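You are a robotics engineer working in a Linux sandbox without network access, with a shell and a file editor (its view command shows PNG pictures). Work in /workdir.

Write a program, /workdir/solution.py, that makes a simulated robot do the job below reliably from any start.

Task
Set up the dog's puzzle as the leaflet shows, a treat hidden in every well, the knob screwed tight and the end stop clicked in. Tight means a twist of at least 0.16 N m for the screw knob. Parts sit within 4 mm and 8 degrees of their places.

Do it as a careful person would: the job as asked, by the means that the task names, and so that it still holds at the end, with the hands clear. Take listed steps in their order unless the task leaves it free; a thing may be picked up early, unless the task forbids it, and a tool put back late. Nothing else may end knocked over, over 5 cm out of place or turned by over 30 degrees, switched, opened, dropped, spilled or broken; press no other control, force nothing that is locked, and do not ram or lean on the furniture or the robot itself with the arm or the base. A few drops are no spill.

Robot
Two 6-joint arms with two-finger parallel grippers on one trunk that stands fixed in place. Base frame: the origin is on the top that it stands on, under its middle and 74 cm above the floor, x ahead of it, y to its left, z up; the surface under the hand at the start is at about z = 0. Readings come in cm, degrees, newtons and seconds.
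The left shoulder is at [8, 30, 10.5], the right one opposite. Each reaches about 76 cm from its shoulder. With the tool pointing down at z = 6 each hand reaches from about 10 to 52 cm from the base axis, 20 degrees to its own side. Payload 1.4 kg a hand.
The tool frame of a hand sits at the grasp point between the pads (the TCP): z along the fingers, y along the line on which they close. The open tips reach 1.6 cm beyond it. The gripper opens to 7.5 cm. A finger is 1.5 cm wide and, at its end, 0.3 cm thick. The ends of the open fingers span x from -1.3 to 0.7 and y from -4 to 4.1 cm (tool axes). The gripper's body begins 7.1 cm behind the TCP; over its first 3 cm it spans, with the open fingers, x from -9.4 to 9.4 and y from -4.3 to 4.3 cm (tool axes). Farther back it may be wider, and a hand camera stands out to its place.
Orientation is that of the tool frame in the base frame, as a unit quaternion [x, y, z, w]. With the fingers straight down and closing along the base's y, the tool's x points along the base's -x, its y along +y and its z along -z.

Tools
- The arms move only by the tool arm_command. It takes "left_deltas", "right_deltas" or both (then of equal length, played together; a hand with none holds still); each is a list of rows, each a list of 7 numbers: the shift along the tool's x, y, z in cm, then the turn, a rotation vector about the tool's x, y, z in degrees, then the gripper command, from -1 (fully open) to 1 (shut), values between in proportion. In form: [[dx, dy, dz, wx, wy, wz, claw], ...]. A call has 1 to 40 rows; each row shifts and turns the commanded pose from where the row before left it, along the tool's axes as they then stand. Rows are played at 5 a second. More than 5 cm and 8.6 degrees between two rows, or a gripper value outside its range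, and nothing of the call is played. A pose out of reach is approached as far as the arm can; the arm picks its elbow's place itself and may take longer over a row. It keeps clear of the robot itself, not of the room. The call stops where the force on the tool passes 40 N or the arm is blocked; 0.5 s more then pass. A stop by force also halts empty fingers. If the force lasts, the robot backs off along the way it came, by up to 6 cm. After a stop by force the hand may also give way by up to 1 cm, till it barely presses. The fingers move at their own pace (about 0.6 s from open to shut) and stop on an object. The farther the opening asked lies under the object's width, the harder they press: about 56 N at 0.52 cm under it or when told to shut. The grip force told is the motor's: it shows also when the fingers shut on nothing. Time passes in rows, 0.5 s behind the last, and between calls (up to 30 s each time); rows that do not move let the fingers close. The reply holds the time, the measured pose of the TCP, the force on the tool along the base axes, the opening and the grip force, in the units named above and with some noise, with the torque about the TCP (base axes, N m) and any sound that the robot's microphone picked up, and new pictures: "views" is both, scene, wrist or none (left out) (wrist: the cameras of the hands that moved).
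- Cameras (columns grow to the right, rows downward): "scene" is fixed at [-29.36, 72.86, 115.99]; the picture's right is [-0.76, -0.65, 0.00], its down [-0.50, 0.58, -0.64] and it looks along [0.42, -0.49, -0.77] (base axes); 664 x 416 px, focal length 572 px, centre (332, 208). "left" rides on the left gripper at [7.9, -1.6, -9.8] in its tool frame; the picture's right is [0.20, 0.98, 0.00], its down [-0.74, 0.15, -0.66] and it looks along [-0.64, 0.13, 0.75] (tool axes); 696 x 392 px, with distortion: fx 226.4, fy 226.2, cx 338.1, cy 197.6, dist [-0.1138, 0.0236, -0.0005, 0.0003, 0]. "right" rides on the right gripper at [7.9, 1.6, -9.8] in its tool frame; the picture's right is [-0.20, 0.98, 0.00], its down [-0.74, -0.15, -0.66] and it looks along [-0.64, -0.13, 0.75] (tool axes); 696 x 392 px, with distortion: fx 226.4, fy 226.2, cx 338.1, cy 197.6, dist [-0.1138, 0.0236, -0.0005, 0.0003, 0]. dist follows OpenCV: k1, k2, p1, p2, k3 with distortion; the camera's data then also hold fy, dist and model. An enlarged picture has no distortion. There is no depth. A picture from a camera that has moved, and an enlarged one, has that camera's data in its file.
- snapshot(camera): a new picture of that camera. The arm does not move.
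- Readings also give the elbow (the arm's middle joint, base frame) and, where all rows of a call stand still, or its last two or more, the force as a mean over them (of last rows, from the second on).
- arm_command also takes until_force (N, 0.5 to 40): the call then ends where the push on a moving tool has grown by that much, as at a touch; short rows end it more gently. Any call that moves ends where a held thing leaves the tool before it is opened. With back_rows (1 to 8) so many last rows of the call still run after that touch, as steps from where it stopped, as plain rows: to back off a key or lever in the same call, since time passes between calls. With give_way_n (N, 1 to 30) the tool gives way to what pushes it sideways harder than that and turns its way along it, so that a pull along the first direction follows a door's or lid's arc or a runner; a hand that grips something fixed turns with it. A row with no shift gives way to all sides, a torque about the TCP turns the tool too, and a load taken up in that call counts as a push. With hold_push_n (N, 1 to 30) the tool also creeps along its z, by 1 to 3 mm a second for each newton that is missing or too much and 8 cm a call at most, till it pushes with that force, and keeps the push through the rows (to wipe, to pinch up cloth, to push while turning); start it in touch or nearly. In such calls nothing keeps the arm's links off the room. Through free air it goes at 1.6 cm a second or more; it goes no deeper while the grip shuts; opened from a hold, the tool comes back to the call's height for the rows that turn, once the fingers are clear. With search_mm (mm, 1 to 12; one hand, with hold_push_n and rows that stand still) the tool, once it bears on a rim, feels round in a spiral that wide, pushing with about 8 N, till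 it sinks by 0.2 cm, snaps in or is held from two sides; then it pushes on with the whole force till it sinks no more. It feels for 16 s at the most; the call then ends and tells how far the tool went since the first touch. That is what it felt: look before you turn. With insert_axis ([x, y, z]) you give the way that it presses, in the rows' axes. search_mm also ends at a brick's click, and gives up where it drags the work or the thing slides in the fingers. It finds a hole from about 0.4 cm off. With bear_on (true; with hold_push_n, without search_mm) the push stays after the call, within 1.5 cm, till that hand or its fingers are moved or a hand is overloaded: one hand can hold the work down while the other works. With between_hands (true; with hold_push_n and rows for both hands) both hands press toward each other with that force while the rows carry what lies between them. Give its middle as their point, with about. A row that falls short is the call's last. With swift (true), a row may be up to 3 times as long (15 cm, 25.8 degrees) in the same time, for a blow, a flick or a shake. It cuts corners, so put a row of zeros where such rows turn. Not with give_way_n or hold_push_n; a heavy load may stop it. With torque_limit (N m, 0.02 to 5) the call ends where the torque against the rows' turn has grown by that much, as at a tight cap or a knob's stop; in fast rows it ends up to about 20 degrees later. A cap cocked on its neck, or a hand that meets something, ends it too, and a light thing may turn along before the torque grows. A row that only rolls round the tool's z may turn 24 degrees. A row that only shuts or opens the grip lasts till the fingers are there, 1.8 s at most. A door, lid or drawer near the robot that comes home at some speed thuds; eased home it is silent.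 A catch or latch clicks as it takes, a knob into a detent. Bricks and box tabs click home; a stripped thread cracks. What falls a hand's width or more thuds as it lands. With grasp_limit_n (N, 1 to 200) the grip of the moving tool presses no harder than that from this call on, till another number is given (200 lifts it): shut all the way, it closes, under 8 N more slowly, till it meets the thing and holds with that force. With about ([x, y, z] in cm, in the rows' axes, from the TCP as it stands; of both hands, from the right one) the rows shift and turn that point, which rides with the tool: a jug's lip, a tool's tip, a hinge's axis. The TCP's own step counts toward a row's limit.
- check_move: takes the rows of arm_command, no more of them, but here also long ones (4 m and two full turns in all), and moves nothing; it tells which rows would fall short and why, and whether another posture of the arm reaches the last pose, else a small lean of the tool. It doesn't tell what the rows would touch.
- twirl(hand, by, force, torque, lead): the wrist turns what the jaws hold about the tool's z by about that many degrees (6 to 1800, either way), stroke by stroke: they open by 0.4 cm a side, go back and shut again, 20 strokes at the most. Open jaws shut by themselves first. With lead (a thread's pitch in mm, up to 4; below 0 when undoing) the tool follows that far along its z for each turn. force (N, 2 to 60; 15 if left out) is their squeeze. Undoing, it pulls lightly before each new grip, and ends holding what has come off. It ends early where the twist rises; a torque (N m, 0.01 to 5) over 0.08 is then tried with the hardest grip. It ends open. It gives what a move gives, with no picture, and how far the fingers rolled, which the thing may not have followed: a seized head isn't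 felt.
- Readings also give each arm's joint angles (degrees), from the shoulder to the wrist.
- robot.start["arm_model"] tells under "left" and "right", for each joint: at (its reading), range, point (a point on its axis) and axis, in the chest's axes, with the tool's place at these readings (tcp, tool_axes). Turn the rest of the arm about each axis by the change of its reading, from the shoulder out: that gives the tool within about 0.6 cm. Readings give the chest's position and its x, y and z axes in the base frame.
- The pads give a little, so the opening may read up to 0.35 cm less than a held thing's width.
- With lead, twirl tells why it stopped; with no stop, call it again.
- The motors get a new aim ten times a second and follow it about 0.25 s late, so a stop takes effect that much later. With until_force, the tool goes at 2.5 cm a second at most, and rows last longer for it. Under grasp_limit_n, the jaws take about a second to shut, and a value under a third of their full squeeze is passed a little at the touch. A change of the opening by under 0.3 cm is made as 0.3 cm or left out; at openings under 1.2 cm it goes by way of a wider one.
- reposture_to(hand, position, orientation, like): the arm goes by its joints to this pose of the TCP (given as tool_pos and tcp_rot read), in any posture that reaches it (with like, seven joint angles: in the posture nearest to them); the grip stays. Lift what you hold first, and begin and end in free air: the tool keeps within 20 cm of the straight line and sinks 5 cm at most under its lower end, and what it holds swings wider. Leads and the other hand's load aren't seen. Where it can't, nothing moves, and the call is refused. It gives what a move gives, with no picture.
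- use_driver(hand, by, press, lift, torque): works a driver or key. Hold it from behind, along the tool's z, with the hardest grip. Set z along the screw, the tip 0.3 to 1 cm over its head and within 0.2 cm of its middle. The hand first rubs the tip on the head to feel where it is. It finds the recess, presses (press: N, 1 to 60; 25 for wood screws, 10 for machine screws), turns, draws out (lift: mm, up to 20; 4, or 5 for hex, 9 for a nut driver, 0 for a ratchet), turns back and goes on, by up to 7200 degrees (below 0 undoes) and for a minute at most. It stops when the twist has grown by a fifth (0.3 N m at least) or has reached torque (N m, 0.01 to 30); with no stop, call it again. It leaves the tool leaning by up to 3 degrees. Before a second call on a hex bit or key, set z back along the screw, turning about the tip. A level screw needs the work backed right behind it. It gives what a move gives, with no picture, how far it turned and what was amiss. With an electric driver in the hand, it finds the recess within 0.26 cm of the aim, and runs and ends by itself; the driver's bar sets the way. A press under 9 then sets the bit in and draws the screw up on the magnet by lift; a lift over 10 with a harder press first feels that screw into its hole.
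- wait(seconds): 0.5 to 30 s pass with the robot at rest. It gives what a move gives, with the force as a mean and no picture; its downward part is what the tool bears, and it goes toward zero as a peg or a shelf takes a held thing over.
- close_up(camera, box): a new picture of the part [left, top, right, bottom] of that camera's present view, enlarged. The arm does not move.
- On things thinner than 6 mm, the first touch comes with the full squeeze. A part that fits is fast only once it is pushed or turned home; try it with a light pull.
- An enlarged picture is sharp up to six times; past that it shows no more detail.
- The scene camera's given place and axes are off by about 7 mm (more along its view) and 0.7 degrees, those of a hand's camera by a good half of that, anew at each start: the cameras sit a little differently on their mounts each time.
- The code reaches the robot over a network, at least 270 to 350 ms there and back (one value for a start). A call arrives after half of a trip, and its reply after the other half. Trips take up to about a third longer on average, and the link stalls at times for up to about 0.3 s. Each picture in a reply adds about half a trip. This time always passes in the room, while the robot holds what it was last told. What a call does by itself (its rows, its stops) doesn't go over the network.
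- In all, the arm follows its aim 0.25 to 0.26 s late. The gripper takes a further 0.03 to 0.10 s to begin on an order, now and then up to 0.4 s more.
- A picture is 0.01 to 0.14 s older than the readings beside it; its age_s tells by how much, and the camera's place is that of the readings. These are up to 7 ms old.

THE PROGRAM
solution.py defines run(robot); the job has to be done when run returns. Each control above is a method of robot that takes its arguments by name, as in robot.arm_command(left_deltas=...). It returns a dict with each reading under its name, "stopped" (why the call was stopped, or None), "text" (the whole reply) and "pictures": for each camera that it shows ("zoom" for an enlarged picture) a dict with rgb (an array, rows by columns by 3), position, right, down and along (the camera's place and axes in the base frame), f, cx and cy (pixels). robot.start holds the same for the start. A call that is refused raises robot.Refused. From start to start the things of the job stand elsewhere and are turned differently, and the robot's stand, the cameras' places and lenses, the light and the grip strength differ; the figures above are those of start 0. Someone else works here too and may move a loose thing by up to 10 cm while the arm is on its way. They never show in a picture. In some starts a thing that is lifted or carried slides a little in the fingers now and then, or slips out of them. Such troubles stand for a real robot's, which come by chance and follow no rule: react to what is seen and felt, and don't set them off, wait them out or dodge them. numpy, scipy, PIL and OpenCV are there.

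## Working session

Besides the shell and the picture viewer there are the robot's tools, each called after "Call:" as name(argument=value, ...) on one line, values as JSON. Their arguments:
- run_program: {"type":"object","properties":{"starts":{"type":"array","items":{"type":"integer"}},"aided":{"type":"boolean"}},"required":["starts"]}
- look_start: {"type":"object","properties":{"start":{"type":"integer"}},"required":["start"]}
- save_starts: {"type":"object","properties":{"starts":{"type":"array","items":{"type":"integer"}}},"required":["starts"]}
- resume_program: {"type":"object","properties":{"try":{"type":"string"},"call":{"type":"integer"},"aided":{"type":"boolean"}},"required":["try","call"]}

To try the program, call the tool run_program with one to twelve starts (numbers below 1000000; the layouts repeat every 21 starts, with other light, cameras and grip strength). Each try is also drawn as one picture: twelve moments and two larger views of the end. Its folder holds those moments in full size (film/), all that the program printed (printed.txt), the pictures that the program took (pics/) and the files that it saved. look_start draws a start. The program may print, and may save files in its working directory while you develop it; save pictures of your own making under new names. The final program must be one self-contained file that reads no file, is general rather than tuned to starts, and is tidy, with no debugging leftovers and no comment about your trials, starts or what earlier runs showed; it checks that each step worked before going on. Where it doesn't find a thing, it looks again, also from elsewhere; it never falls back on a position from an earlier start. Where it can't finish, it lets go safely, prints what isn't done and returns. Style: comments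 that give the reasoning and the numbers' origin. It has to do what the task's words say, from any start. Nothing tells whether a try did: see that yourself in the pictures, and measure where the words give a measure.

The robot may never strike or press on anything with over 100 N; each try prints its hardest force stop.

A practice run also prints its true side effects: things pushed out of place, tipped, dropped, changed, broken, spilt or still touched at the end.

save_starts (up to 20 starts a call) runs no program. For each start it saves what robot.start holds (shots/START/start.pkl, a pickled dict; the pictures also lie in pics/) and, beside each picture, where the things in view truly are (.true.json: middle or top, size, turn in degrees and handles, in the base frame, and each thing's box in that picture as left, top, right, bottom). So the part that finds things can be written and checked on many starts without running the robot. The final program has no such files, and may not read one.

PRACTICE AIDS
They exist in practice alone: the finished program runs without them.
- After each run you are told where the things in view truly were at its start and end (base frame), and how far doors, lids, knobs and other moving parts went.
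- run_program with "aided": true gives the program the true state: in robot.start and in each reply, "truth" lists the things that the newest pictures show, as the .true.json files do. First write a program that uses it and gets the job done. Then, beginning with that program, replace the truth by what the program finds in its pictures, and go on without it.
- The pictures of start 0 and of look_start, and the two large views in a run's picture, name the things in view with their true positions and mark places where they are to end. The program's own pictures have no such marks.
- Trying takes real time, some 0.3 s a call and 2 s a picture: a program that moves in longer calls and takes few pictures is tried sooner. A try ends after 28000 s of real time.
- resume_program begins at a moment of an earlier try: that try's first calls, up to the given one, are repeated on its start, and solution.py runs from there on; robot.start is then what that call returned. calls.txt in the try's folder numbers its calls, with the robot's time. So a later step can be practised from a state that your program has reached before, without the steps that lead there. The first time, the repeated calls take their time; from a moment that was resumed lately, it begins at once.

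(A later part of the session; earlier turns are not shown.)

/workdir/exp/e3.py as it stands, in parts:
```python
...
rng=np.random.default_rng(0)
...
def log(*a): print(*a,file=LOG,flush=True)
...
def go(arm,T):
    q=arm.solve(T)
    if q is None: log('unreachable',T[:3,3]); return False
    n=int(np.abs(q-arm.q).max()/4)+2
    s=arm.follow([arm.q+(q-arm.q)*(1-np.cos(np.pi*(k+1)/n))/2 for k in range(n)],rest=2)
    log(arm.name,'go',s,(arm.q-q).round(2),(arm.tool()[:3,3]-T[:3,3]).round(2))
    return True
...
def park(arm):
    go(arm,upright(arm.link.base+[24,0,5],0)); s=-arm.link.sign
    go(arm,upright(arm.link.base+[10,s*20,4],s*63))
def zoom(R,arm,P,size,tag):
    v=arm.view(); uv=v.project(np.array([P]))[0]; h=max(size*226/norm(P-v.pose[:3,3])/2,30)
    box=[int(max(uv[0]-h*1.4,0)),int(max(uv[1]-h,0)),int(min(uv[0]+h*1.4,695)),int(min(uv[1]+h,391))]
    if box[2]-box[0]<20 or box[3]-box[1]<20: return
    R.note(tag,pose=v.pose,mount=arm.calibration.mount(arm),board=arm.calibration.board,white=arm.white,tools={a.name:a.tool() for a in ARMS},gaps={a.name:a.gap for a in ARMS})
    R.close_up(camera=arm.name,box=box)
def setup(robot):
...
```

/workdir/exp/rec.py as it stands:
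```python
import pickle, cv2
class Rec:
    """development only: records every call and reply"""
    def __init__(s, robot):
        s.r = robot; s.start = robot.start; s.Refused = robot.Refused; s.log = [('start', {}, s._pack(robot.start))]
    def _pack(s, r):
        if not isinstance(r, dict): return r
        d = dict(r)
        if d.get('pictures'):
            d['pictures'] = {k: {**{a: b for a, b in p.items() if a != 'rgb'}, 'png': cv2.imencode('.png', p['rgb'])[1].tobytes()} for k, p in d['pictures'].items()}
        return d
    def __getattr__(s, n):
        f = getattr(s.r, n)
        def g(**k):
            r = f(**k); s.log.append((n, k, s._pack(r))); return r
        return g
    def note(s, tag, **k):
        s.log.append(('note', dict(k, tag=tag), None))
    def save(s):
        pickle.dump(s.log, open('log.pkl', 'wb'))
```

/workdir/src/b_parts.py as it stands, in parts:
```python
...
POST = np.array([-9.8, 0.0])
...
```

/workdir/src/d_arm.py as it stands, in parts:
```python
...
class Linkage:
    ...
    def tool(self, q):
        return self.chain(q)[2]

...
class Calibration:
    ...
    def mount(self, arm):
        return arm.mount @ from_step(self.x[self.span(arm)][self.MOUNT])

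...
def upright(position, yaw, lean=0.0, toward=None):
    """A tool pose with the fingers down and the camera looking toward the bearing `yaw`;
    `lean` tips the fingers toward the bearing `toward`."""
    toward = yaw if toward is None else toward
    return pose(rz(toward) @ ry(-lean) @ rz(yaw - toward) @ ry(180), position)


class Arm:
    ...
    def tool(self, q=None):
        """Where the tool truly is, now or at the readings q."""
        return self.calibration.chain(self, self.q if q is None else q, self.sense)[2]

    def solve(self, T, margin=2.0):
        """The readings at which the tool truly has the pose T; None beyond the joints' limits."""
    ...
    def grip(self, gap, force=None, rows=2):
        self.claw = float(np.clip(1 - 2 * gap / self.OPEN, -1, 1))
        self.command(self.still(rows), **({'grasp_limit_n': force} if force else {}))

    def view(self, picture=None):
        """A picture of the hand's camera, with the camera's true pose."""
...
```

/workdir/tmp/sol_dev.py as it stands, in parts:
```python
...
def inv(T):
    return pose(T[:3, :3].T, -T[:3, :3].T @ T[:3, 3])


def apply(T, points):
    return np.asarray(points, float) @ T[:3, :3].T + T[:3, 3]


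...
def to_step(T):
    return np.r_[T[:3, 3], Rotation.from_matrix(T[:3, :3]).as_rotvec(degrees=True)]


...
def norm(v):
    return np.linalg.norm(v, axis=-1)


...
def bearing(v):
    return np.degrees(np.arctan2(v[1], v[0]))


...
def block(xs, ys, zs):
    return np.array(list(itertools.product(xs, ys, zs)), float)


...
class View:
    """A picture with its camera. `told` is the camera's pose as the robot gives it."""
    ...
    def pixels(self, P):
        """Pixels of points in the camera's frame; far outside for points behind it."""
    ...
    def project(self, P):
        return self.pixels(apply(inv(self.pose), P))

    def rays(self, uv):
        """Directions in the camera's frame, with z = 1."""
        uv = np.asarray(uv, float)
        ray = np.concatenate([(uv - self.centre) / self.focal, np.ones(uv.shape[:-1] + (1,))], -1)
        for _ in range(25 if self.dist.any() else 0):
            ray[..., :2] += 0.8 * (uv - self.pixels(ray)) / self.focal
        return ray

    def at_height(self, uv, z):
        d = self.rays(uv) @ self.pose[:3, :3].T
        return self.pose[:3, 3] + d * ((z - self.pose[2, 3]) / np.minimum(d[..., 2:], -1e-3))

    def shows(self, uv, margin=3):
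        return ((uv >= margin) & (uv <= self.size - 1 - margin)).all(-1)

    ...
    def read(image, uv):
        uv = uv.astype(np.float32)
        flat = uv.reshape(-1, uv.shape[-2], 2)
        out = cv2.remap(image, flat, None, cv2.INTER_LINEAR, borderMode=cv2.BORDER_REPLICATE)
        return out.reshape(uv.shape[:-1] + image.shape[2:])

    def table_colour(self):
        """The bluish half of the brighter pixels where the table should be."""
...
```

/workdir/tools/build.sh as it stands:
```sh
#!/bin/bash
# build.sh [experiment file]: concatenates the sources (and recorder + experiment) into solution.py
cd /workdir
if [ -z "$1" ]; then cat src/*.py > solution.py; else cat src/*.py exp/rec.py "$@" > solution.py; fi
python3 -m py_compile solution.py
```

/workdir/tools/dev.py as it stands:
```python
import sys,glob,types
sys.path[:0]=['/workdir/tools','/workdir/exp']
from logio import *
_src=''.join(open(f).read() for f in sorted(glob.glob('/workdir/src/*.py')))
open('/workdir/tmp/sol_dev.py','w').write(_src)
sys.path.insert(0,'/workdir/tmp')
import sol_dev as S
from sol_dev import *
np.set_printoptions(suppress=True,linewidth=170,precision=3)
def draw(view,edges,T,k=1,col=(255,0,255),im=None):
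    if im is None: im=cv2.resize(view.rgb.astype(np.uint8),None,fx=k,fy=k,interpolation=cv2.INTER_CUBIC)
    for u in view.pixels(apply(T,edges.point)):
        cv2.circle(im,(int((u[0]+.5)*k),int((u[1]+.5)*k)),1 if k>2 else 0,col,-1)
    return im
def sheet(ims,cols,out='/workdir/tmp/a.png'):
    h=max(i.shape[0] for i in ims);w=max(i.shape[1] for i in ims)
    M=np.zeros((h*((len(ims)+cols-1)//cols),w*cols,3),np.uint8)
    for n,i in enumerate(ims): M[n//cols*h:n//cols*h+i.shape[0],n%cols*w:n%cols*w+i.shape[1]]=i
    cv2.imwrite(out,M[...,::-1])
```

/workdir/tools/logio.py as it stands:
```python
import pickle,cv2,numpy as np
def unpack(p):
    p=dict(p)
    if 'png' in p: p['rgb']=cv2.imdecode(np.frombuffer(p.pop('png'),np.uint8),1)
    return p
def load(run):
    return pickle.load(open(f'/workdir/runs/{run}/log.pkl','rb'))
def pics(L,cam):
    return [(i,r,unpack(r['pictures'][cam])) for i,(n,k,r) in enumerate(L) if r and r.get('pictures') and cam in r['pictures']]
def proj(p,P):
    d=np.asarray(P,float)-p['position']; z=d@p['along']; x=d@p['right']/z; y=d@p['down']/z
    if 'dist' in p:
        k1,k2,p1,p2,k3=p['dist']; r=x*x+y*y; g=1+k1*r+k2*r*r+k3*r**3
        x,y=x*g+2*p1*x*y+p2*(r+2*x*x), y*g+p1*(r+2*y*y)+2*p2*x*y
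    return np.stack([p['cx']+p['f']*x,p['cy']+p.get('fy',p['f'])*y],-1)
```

View /workdir/tmp/a.png

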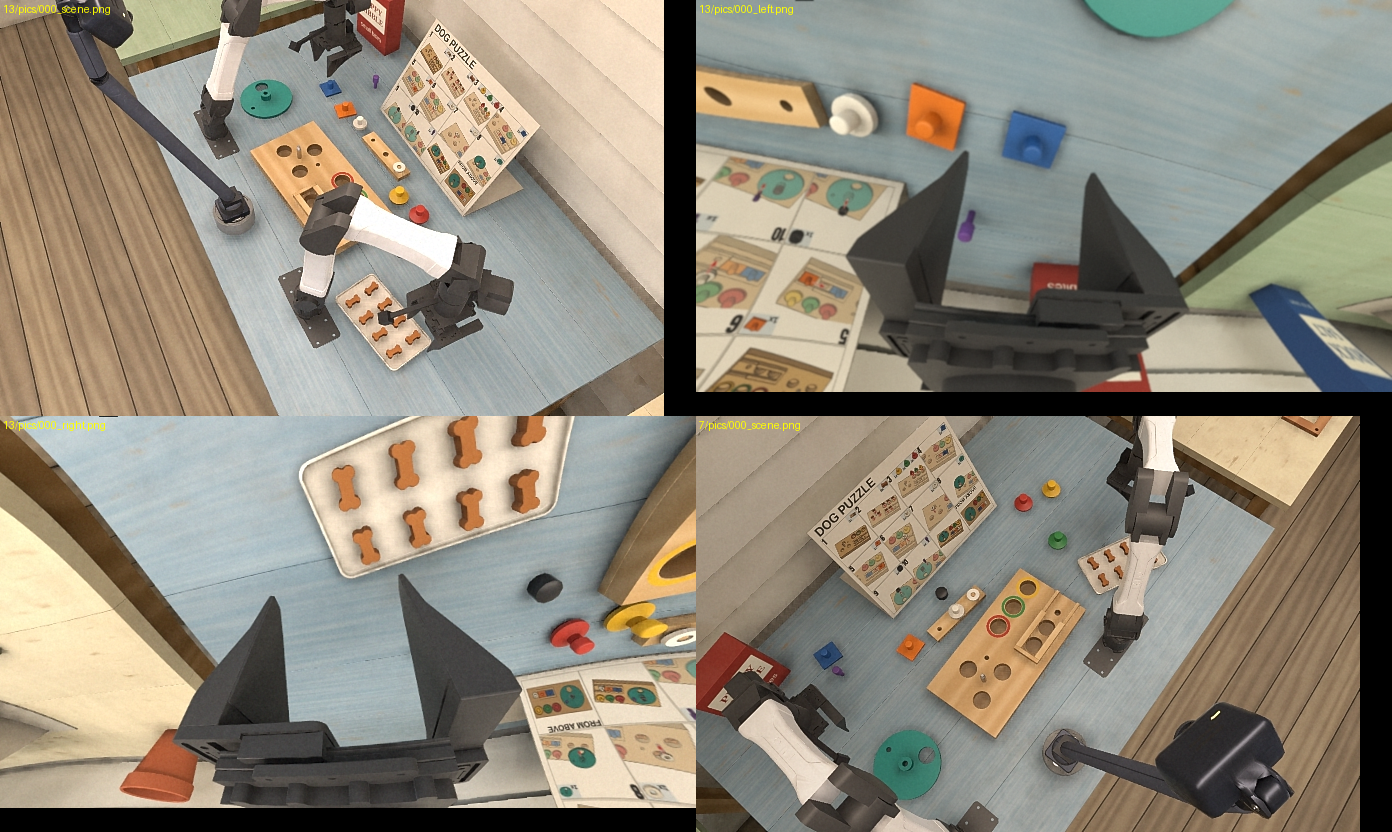

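```bash
cd /workdir && cat > exp/e4run.py <<'E'
def free_pixel(arm,v_pose,P):
    v=View(arm.robot.start['pictures'][arm.name]); uv=v.pixels(apply(inv(v_pose),P))
    poly=np.array([[273,150],[140,262],[200,392],[460,392],[510,320],[403,170],[380,295],[255,300]],np.float32)
    if arm.name=='right': poly[:,0]=684-poly[:,0]
    return v.shows(uv,8).all() and all(cv2.pointPolygonTest(poly,(float(a),float(b)),True)<-4 for a,b in uv)
def best_view(arm,P,size,score,zlow=8.5,n=6000):
    P=np.array(P,float); pts=P+block((-size,size),(-size,size),(-min(size,P[2]),min(size,2)))*[.72,.72,1]; best=None
    cands=[]
    for i in range(n):
        p=np.r_[P[:2]+rng.uniform(-24,24,2),rng.uniform(zlow,zlow+5)]
        if p[0]>42 or norm((p-arm.link.base)[:2])<22 or p[1]*arm.link.sign>8: continue
        if abs(p[1]-1)<22 and p[0]<33: p[2]=max(p[2],11)
        az=bearing(p-arm.link.base); T=upright(p,az+rng.uniform(-100,100),rng.uniform(-25,20),az)
        C=T@arm.calibration.mount(arm)
        if C[0,3]<10 and abs(C[1,3])<16: continue
        d=C[:3,3]-P; cands.append((score(norm(d),np.degrees(np.arcsin(d[2]/norm(d))),bearing(d),apply(inv(C),P)),T,C))
    for s,T,C in sorted(cands,key=lambda c:c[0]):
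        if free_pixel(arm,C,pts) and arm.solve(T,4) is not None: return T
def safe_go(arm,T):
    go(arm,T)
def run(robot):
    R,cal,L,Rr=setup(robot)
    try:
        vl,vr=L.view(robot.start['pictures']['left']),Rr.view(robot.start['pictures']['right'])
        knob=vr.at_height([546,171],1.0); stop=vl.at_height([157,112],1.8)
        B=cal.board
        things={L:[('disc',[23.6,34.8,1.4],7.8),('hub',[23.6,34.8,1.4],2.2),('blue',[42.4,30,1.6],3.5),('stop',stop,2.4),('peg',[54.6,24.5,2.3],2.5),('post',apply(B,[*POST,5.5]),2.6),('rack',[43.7,1,1.5],8.5)],
                Rr:[('knob',knob,2.2),('red',[41.5,-20.8,2],3),('treat',[22.2,-43,1.1],2.3),('tray',[19.2,-41,1],10),('ring',[44.3,-6.2,2.3],2.2),('channel',apply(B,[14,-4.7,3.7]),5.5),('channel2',apply(B,[4,-4.7,3.7]),5),('well',apply(B,[9.3,5.2,3]),3.5)]}
        for arm in ARMS:
            go(arm,upright(arm.link.base+[24,0,4],0))
            for gap in (7.5,4,1.5):
                arm.grip(gap,rows=4)
                for s in ((-1,1) if gap>2 else (0,)):
                    v=arm.view(); uv=v.project(apply(arm.tool(),[[0,s*gap/2,.5]]))[0]
                    R.note('tip',pose=v.pose,mount=cal.mount(arm),told=arm.mount,gap=arm.gap,arm=arm.name,white=arm.white)
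                    R.close_up(camera=arm.name,box=[int(uv[0]-58),int(uv[1]-26),int(uv[0]+58),int(uv[1]+40)])
            arm.grip(7.5)
            for name,P,size in things[arm]:
                for kind,score in (('top',lambda d,e,a,c:-e+d),('mid',lambda d,e,a,c:abs(e-48)*.5+d+10*norm(c[:2])/c[2]),('low',lambda d,e,a,c:e+.4*d)):
                    if kind=='low' and name in('tray','disc'): continue
                    T=best_view(arm,P,size,score)
                    if T is None: log('none',name,kind); continue
                    go(arm,T); zoom(R,arm,P,size*2.3,name+' '+kind)
            park(arm)
    finally: R.save()
E
tools/build.sh exp/e3.py exp/e4run.py
```

```text
(no output)
```

Call:
run_program(starts=[13], aided=true)

```text
start 13: the program ran to its end; ended at 432 s after 203 calls; force stops 0; side effects: none; picture: runs/007_start13/film.png
truly, at the start (base frame, cm): dog puzzle board middle [23.0, -1.6, 3.9], turned -84.0 degrees; bone shaped treat middle [15.4, -34.2, 1.1], turned 7.0 degrees; bone shaped treat middle [16.1, -39.0, 1.1], turned 13.0 degrees; bone shaped treat middle [16.9, -43.8, 1.1], turned 5.0 degrees; bone shaped treat middle [17.7, -48.7, 1.1], turned 1.0 degrees; bone shaped treat middle [20.7, -33.3, 1.1], turned 17.0 degrees; bone shaped treat middle [21.5, -38.2, 1.1], turned 10.0 degrees; bone shaped treat middle [22.2, -43.0, 1.1], turned 12.0 degrees; bone shaped treat middle [23.0, -47.8, 1.1], turned 10.0 degrees; red stopper middle [41.5, -20.8, 2.0], turned -9.0 degrees; yellow stopper middle [40.0, -13.5, 2.0], turned -97.0 degrees; blue slide middle [42.4, 30.0, 1.6], turned -93.0 degrees; orange slide middle [42.1, 20.1, 1.6], turned -10.0 degrees; spacer ring middle [44.3, -6.2, 2.3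], turned -85.0 degrees; puzzle disc middle [23.6, 34.8, 1.4], turned 173.0 degrees; locking peg middle [54.6, 24.5, 2.3], turned -124.0 degrees
truly, at the end (base frame, cm): dog puzzle board middle [23.0, -1.6, 3.9], turned -84.0 degrees; bone shaped treat middle [15.4, -34.2, 1.1], turned 7.0 degrees; bone shaped treat middle [16.1, -39.0, 1.1], turned 13.0 degrees; bone shaped treat middle [16.9, -43.8, 1.1], turned 5.0 degrees; bone shaped treat middle [17.7, -48.7, 1.1], turned 1.0 degrees; bone shaped treat middle [20.7, -33.3, 1.1], turned 17.0 degrees; bone shaped treat middle [21.5, -38.2, 1.1], turned 10.0 degrees; bone shaped treat middle [22.2, -43.0, 1.1], turned 12.0 degrees; bone shaped treat middle [23.0, -47.8, 1.1], turned 10.0 degrees; red stopper middle [41.5, -20.8, 2.0], turned -9.0 degrees; green stopper middle [39.5, -40.6, 2.0], turned 111.0 degrees; yellow stopper middle [40.0, -13.5, 2.0], turned -97.0 degrees; blue slide middle [42.4, 30.0, 1.6], turned -93.0 degrees; orange slide middle [42.1, 20.1, 1.6], turned -10.0 degrees; spacer ring middle [44.3, -6.2, 2.3], turned -85.0 degrees; puzzle disc middle [23.6, 34.8, 1.4], turned 173.0 degrees
```

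```bash
cd /workdir && cat >> tools/dev.py <<'E'
def zooms(run):
    """(note, View with true pose) for each noted close-up"""
    L=load(run); out=[]
    for i,(n,k,r) in enumerate(L):
        if n=='note' and i+1<len(L) and L[i+1][0]=='close_up':
            v=View(unpack(L[i+1][2]['pictures']['zoom']),k.get('white'))
            if 'pose' in k: v.pose=k['pose']
            v.box=L[i+1][1]['box']; out.append((k,v))
    return out
def label(im,t):
    im=np.ascontiguousarray(im.astype(np.uint8)); cv2.putText(im,t,(4,14),0,.5,(255,0,0),1); return im
E
cat > tmp/z.py <<'E'
import sys; sys.path.insert(0,'/workdir/tools')
from dev import *
Z=zooms('007_start13')
for i,(k,v) in enumerate(Z): print(i,k['tag'],v.size,v.focal[0],end=' | ')
sheet([label(v.rgb,f"{i} {k['arm']} {k['gap']}") for i,(k,v) in enumerate(Z) if k['tag']=='tip'][:6],2)
sheet([label(cv2.resize(v.rgb,None,fx=.66,fy=.66,interpolation=cv2.INTER_AREA),f"{i} {k['tag']}") for i,(k,v) in enumerate(Z) if k['tag']!='tip'][:20],4,'/workdir/tmp/b.png')
sheet([label(cv2.resize(v.rgb,None,fx=.66,fy=.66,interpolation=cv2.INTER_AREA),f"{i} {k['tag']}") for i,(k,v) in enumerate(Z) if k['tag']!='tip'][20:],4,'/workdir/tmp/c.png')
E
python3 tmp/z.py; grep none runs/007_start13/dbg.txt
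```

```text
0 tip [696 390] 1278.2 | 1 tip [696 390] 1294.0 | 2 tip [696 390] 1301.2 | 3 tip [696 390] 1310.2 | 4 tip [696 390] 1317.5 | 5 disc top [696 390] 432.9 | 6 disc mid [696 390] 449.3 | 7 hub top [696 390] 1231.3 | 8 hub mid [696 390] 1438.5 | 9 hub low [696 390] 1294.0 | 10 blue top [696 390] 859.1 | 11 blue mid [696 390] 960.9 | 12 blue low [696 390] 1269.6 | 13 stop top [696 390] 1114.6 | 14 stop mid [696 390] 1456.3 | 15 stop low [696 390] 1440.6 | 16 peg top [696 390] 1128.0 | 17 peg mid [696 390] 1252.6 | 18 peg low [696 390] 1440.6 | 19 post top [696 390] 898.5 | 20 post mid [696 390] 1108.0 | 21 post low [696 390] 1190.8 | 22 rack top [696 390] 377.5 | 23 rack mid [696 390] 423.2 | 24 rack low [696 390] 618.9 | 25 tip [696 390] 1286.9 | 26 tip [696 390] 1286.9 | 27 tip [696 390] 1304.8 | 28 tip [696 390] 1306.6 | 29 tip [696 390] 1321.3 | 30 knob top [696 390] 1232.9 | 31 knob mid [696 390] 1456.3 | 32 knob low [696 390] 1267.8 | 33 red top [696 390] 780.7 | 34 red mid [696 390] 961.9 | 35 red low [696 390] 1278.2 | 36 treat top [696 390] 1281.6 | 37 treat mid [696 390] 1406.2 | 38 treat low [696 390] 1297.6 | 39 tray top [696 390] 335.4 | 40 tray mid [696 390] 336.1 | 41 ring top [696 390] 1267.8 | 42 ring mid [696 390] 1458.5 | 43 ring low [696 390] 1440.6 | 44 channel top [696 390] 540.0 | 45 channel mid [696 390] 619.3 | 46 channel low [696 390] 895.1 | 47 channel2 top [696 390] 593.1 | 48 channel2 mid [696 390] 724.2 | 49 channel2 low [696 390] 865.5 | 50 well top [696 390] 752.6 | 51 well mid [696 390] 1069.0 | 52 well low [696 390] 1271.2 | 
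```

View /workdir/tmp/a.png

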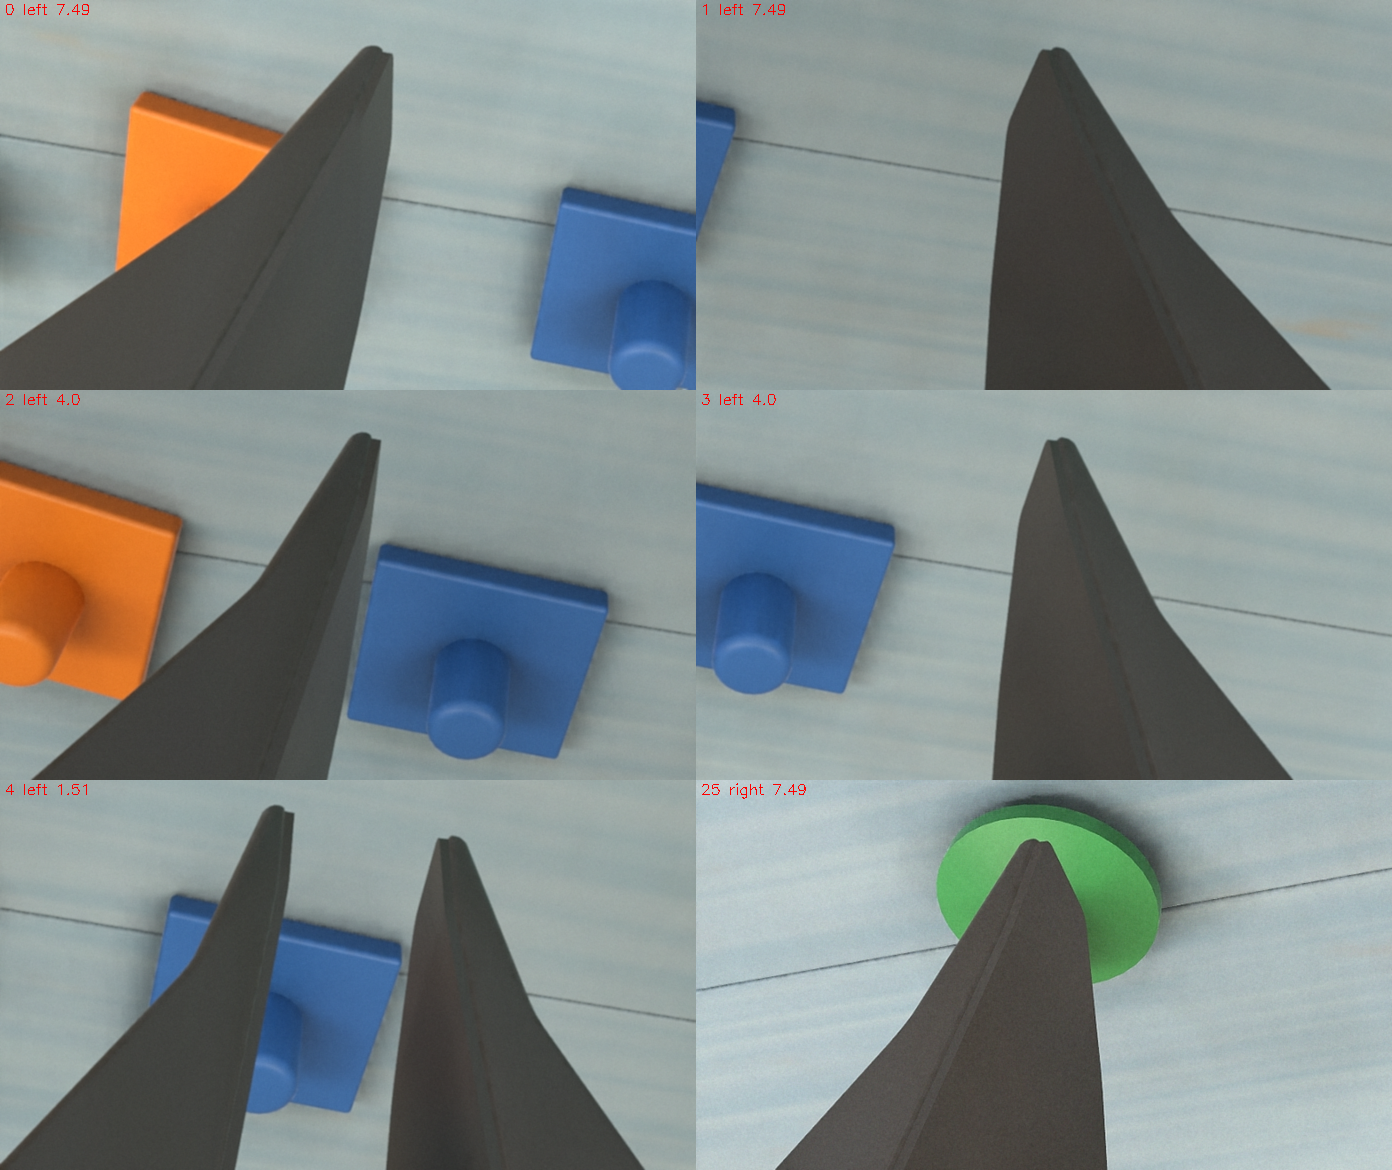

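View /workdir/tmp/b.png

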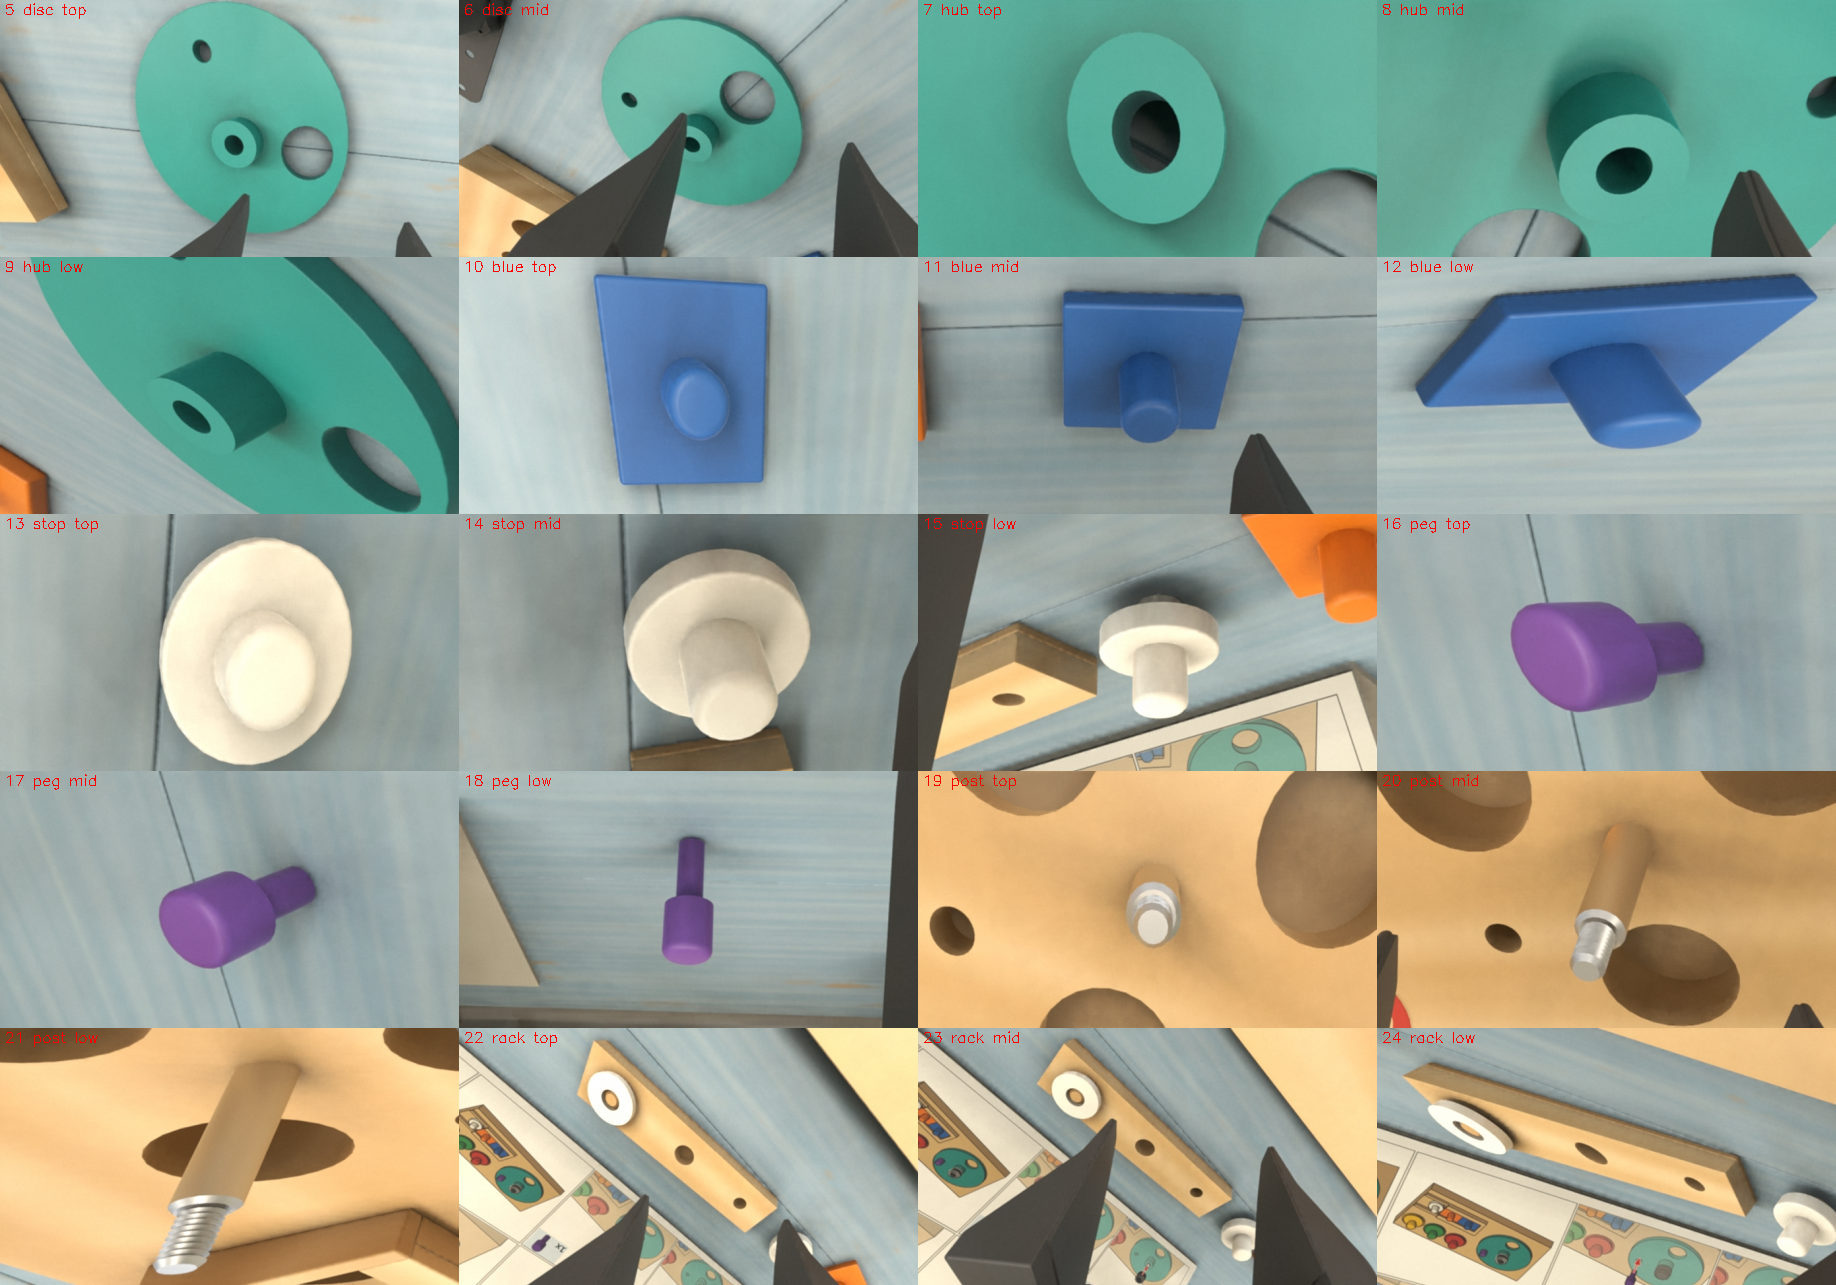

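View /workdir/tmp/c.png

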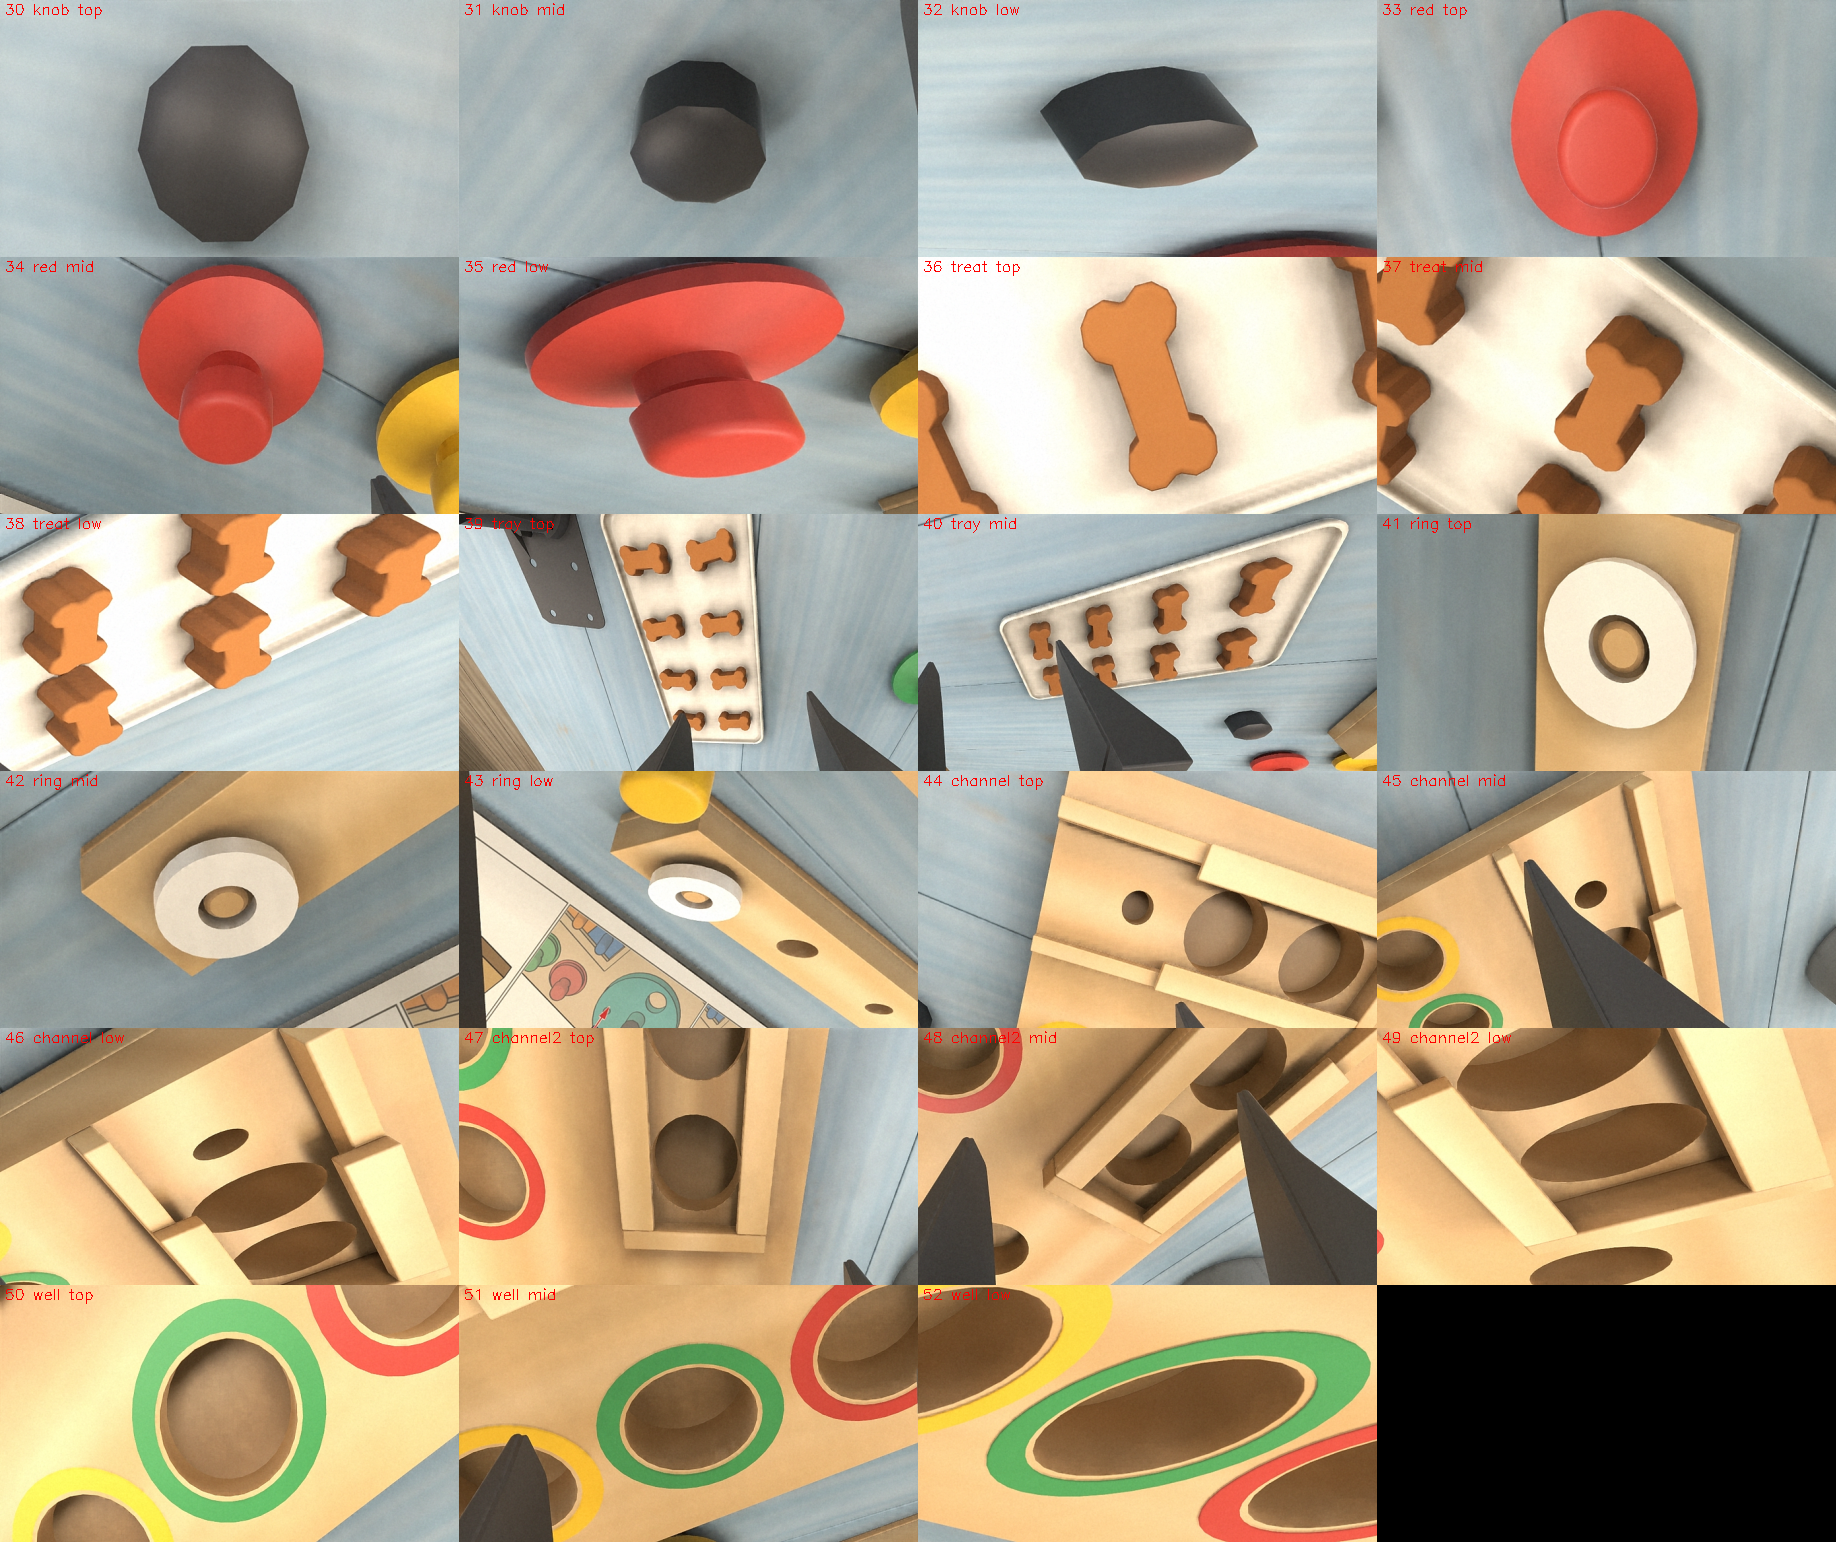

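```bash
cd /workdir && cat > tmp/z2.py <<'E'
import sys; sys.path.insert(0,'/workdir/tools')
from dev import *
L=load('007_start13')
n=0
for i,(nm,k,r) in enumerate(L):
    if nm=='close_up':
        raw=View(unpack(list(L[i-2][2]['pictures'].values())[0])); z=View(unpack(r['pictures']['zoom']))
        uv=np.stack(np.meshgrid(np.arange(696.),np.arange(390.)),-1)
        P=apply(z.told,z.rays(uv)*20); m=raw.read(raw.rgb,raw.project(P))
        zb=cv2.GaussianBlur(z.rgb,(0,0),z.focal[0]/226*.7)
        ok=(m.max(-1)<240)&(zb.max(-1)<240)
        g=(zb[ok].mean(0)/m[ok].mean(0))
        w=np.eye(2,3,dtype=np.float32)
        try: cv2.findTransformECC(zb.mean(-1),m.mean(-1),w,cv2.MOTION_TRANSLATION)
        except Exception as e: pass
        if n%3==0: print(n,L[i-1][1]['tag'],g.round(3),'shift in raw px',(w[:,2]*226/z.focal[0]).round(2),to_step(inv(raw.told)@z.told).round(2), k['box'])
        n+=1
for cam in('left','right'):
    print(cam,[View(p).table_colour().round(0).tolist() for i,r,p in pics(L,cam)[::5]])
E
python3 tmp/z2.py
```

```text
0 tip [1.155 1.154 1.156] shift in raw px [-0.15  0.28] [ 0.    0.01 -0.01 -0.   -0.   -0.  ] [209, 144, 325, 210]
3 tip [1.046 1.041 1.043] shift in raw px [0.12 0.35] [ 0.    0.    0.   -0.01 -0.    0.01] [309, 160, 425, 226]
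6 disc mid [1.08  1.078 1.079] shift in raw px [0.06 0.02] [ 0.    0.    0.    0.   -0.01 -0.  ] [157, 77, 407, 255]
9 hub low [0.968 0.973 0.976] shift in raw px [-0.2   0.03] [ 0.  0.  0. -0.  0.  0.] [95, 153, 179, 213]
12 blue low [1.083 1.085 1.089] shift in raw px [0.41 0.43] [ 0.    0.    0.    0.01 -0.    0.  ] [569, 180, 653, 240]
15 stop low [1.169 1.174 1.179] shift in raw px [-0.14  0.  ] [-0.   -0.01  0.01  0.    0.   -0.  ] [264, 193, 348, 253]
18 peg low [1.119 1.113 1.112] shift in raw px [0.23 0.2 ] [-0.   -0.01 -0.01  0.    0.    0.  ] [295, 208, 379, 268]
21 post low [1.128 1.13  1.13 ] shift in raw px [0.1  0.13] [ 0.01 -0.    0.   -0.    0.    0.  ] [62, 264, 146, 324]
24 rack low [1.04  1.042 1.044] shift in raw px [ 0.11 -0.12] [0. 0. 0. 0. 0. 0.] [49, 76, 222, 199]
27 tip [1.188 1.184 1.182] shift in raw px [-0.08  0.09] [ 0.    0.    0.   -0.    0.01 -0.  ] [244, 165, 360, 231]
30 knob top [1.137 1.135 1.134] shift in raw px [0.1  0.08] [ 0.  0.  0. -0.  0. -0.] [283, 21, 368, 82]
33 red top [1.096 1.096 1.095] shift in raw px [0.4  0.64] [-0.   -0.   -0.01  0.    0.    0.  ] [289, 2, 423, 97]
36 treat top [1.222 1.226 1.226] shift in raw px [-0.01  0.01] [ 0.  0.  0. -0. -0.  0.] [285, 42, 371, 103]
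39 tray top [0.972 0.971 0.97 ] shift in raw px [ 0.   -0.11] [ 0.  0.  0. -0.  0. -0.] [128, 6, 449, 235]
42 ring mid [1.02  1.025 1.027] shift in raw px [ 0.04 -0.01] [ 0.  0.  0. -0. -0.  0.] [300, 164, 384, 224]
45 channel mid [1.097 1.099 1.102] shift in raw px [0.08 0.  ] [ 0.  0.  0.  0. -0.  0.] [344, 116, 527, 246]
48 channel2 mid [1.065 1.066 1.064] shift in raw px [0.06 0.04] [ 0.  0.  0. -0. -0.  0.] [273, 130, 438, 248]
51 well mid [1.138 1.144 1.155] shift in raw px [ 0.03 -0.01] [ 0.  0.  0.  0. -0. -0.] [269, 133, 383, 214]
left [[151.0, 166.0, 164.0], [150.0, 164.0, 163.0], [149.0, 165.0, 162.0], [162.0, 176.0, 174.0], [159.0, 175.0, 173.0], [150.0, 166.0, 164.0], [156.0, 169.0, 167.0]]
right [[159.0, 174.0, 177.0], [158.0, 172.0, 173.0], [157.0, 171.0, 174.0], [166.0, 180.0, 183.0], [145.0, 158.0, 161.0], [146.0, 160.0, 160.0], [159.0, 173.0, 175.0], [162.0, 175.0, 176.0]]
```

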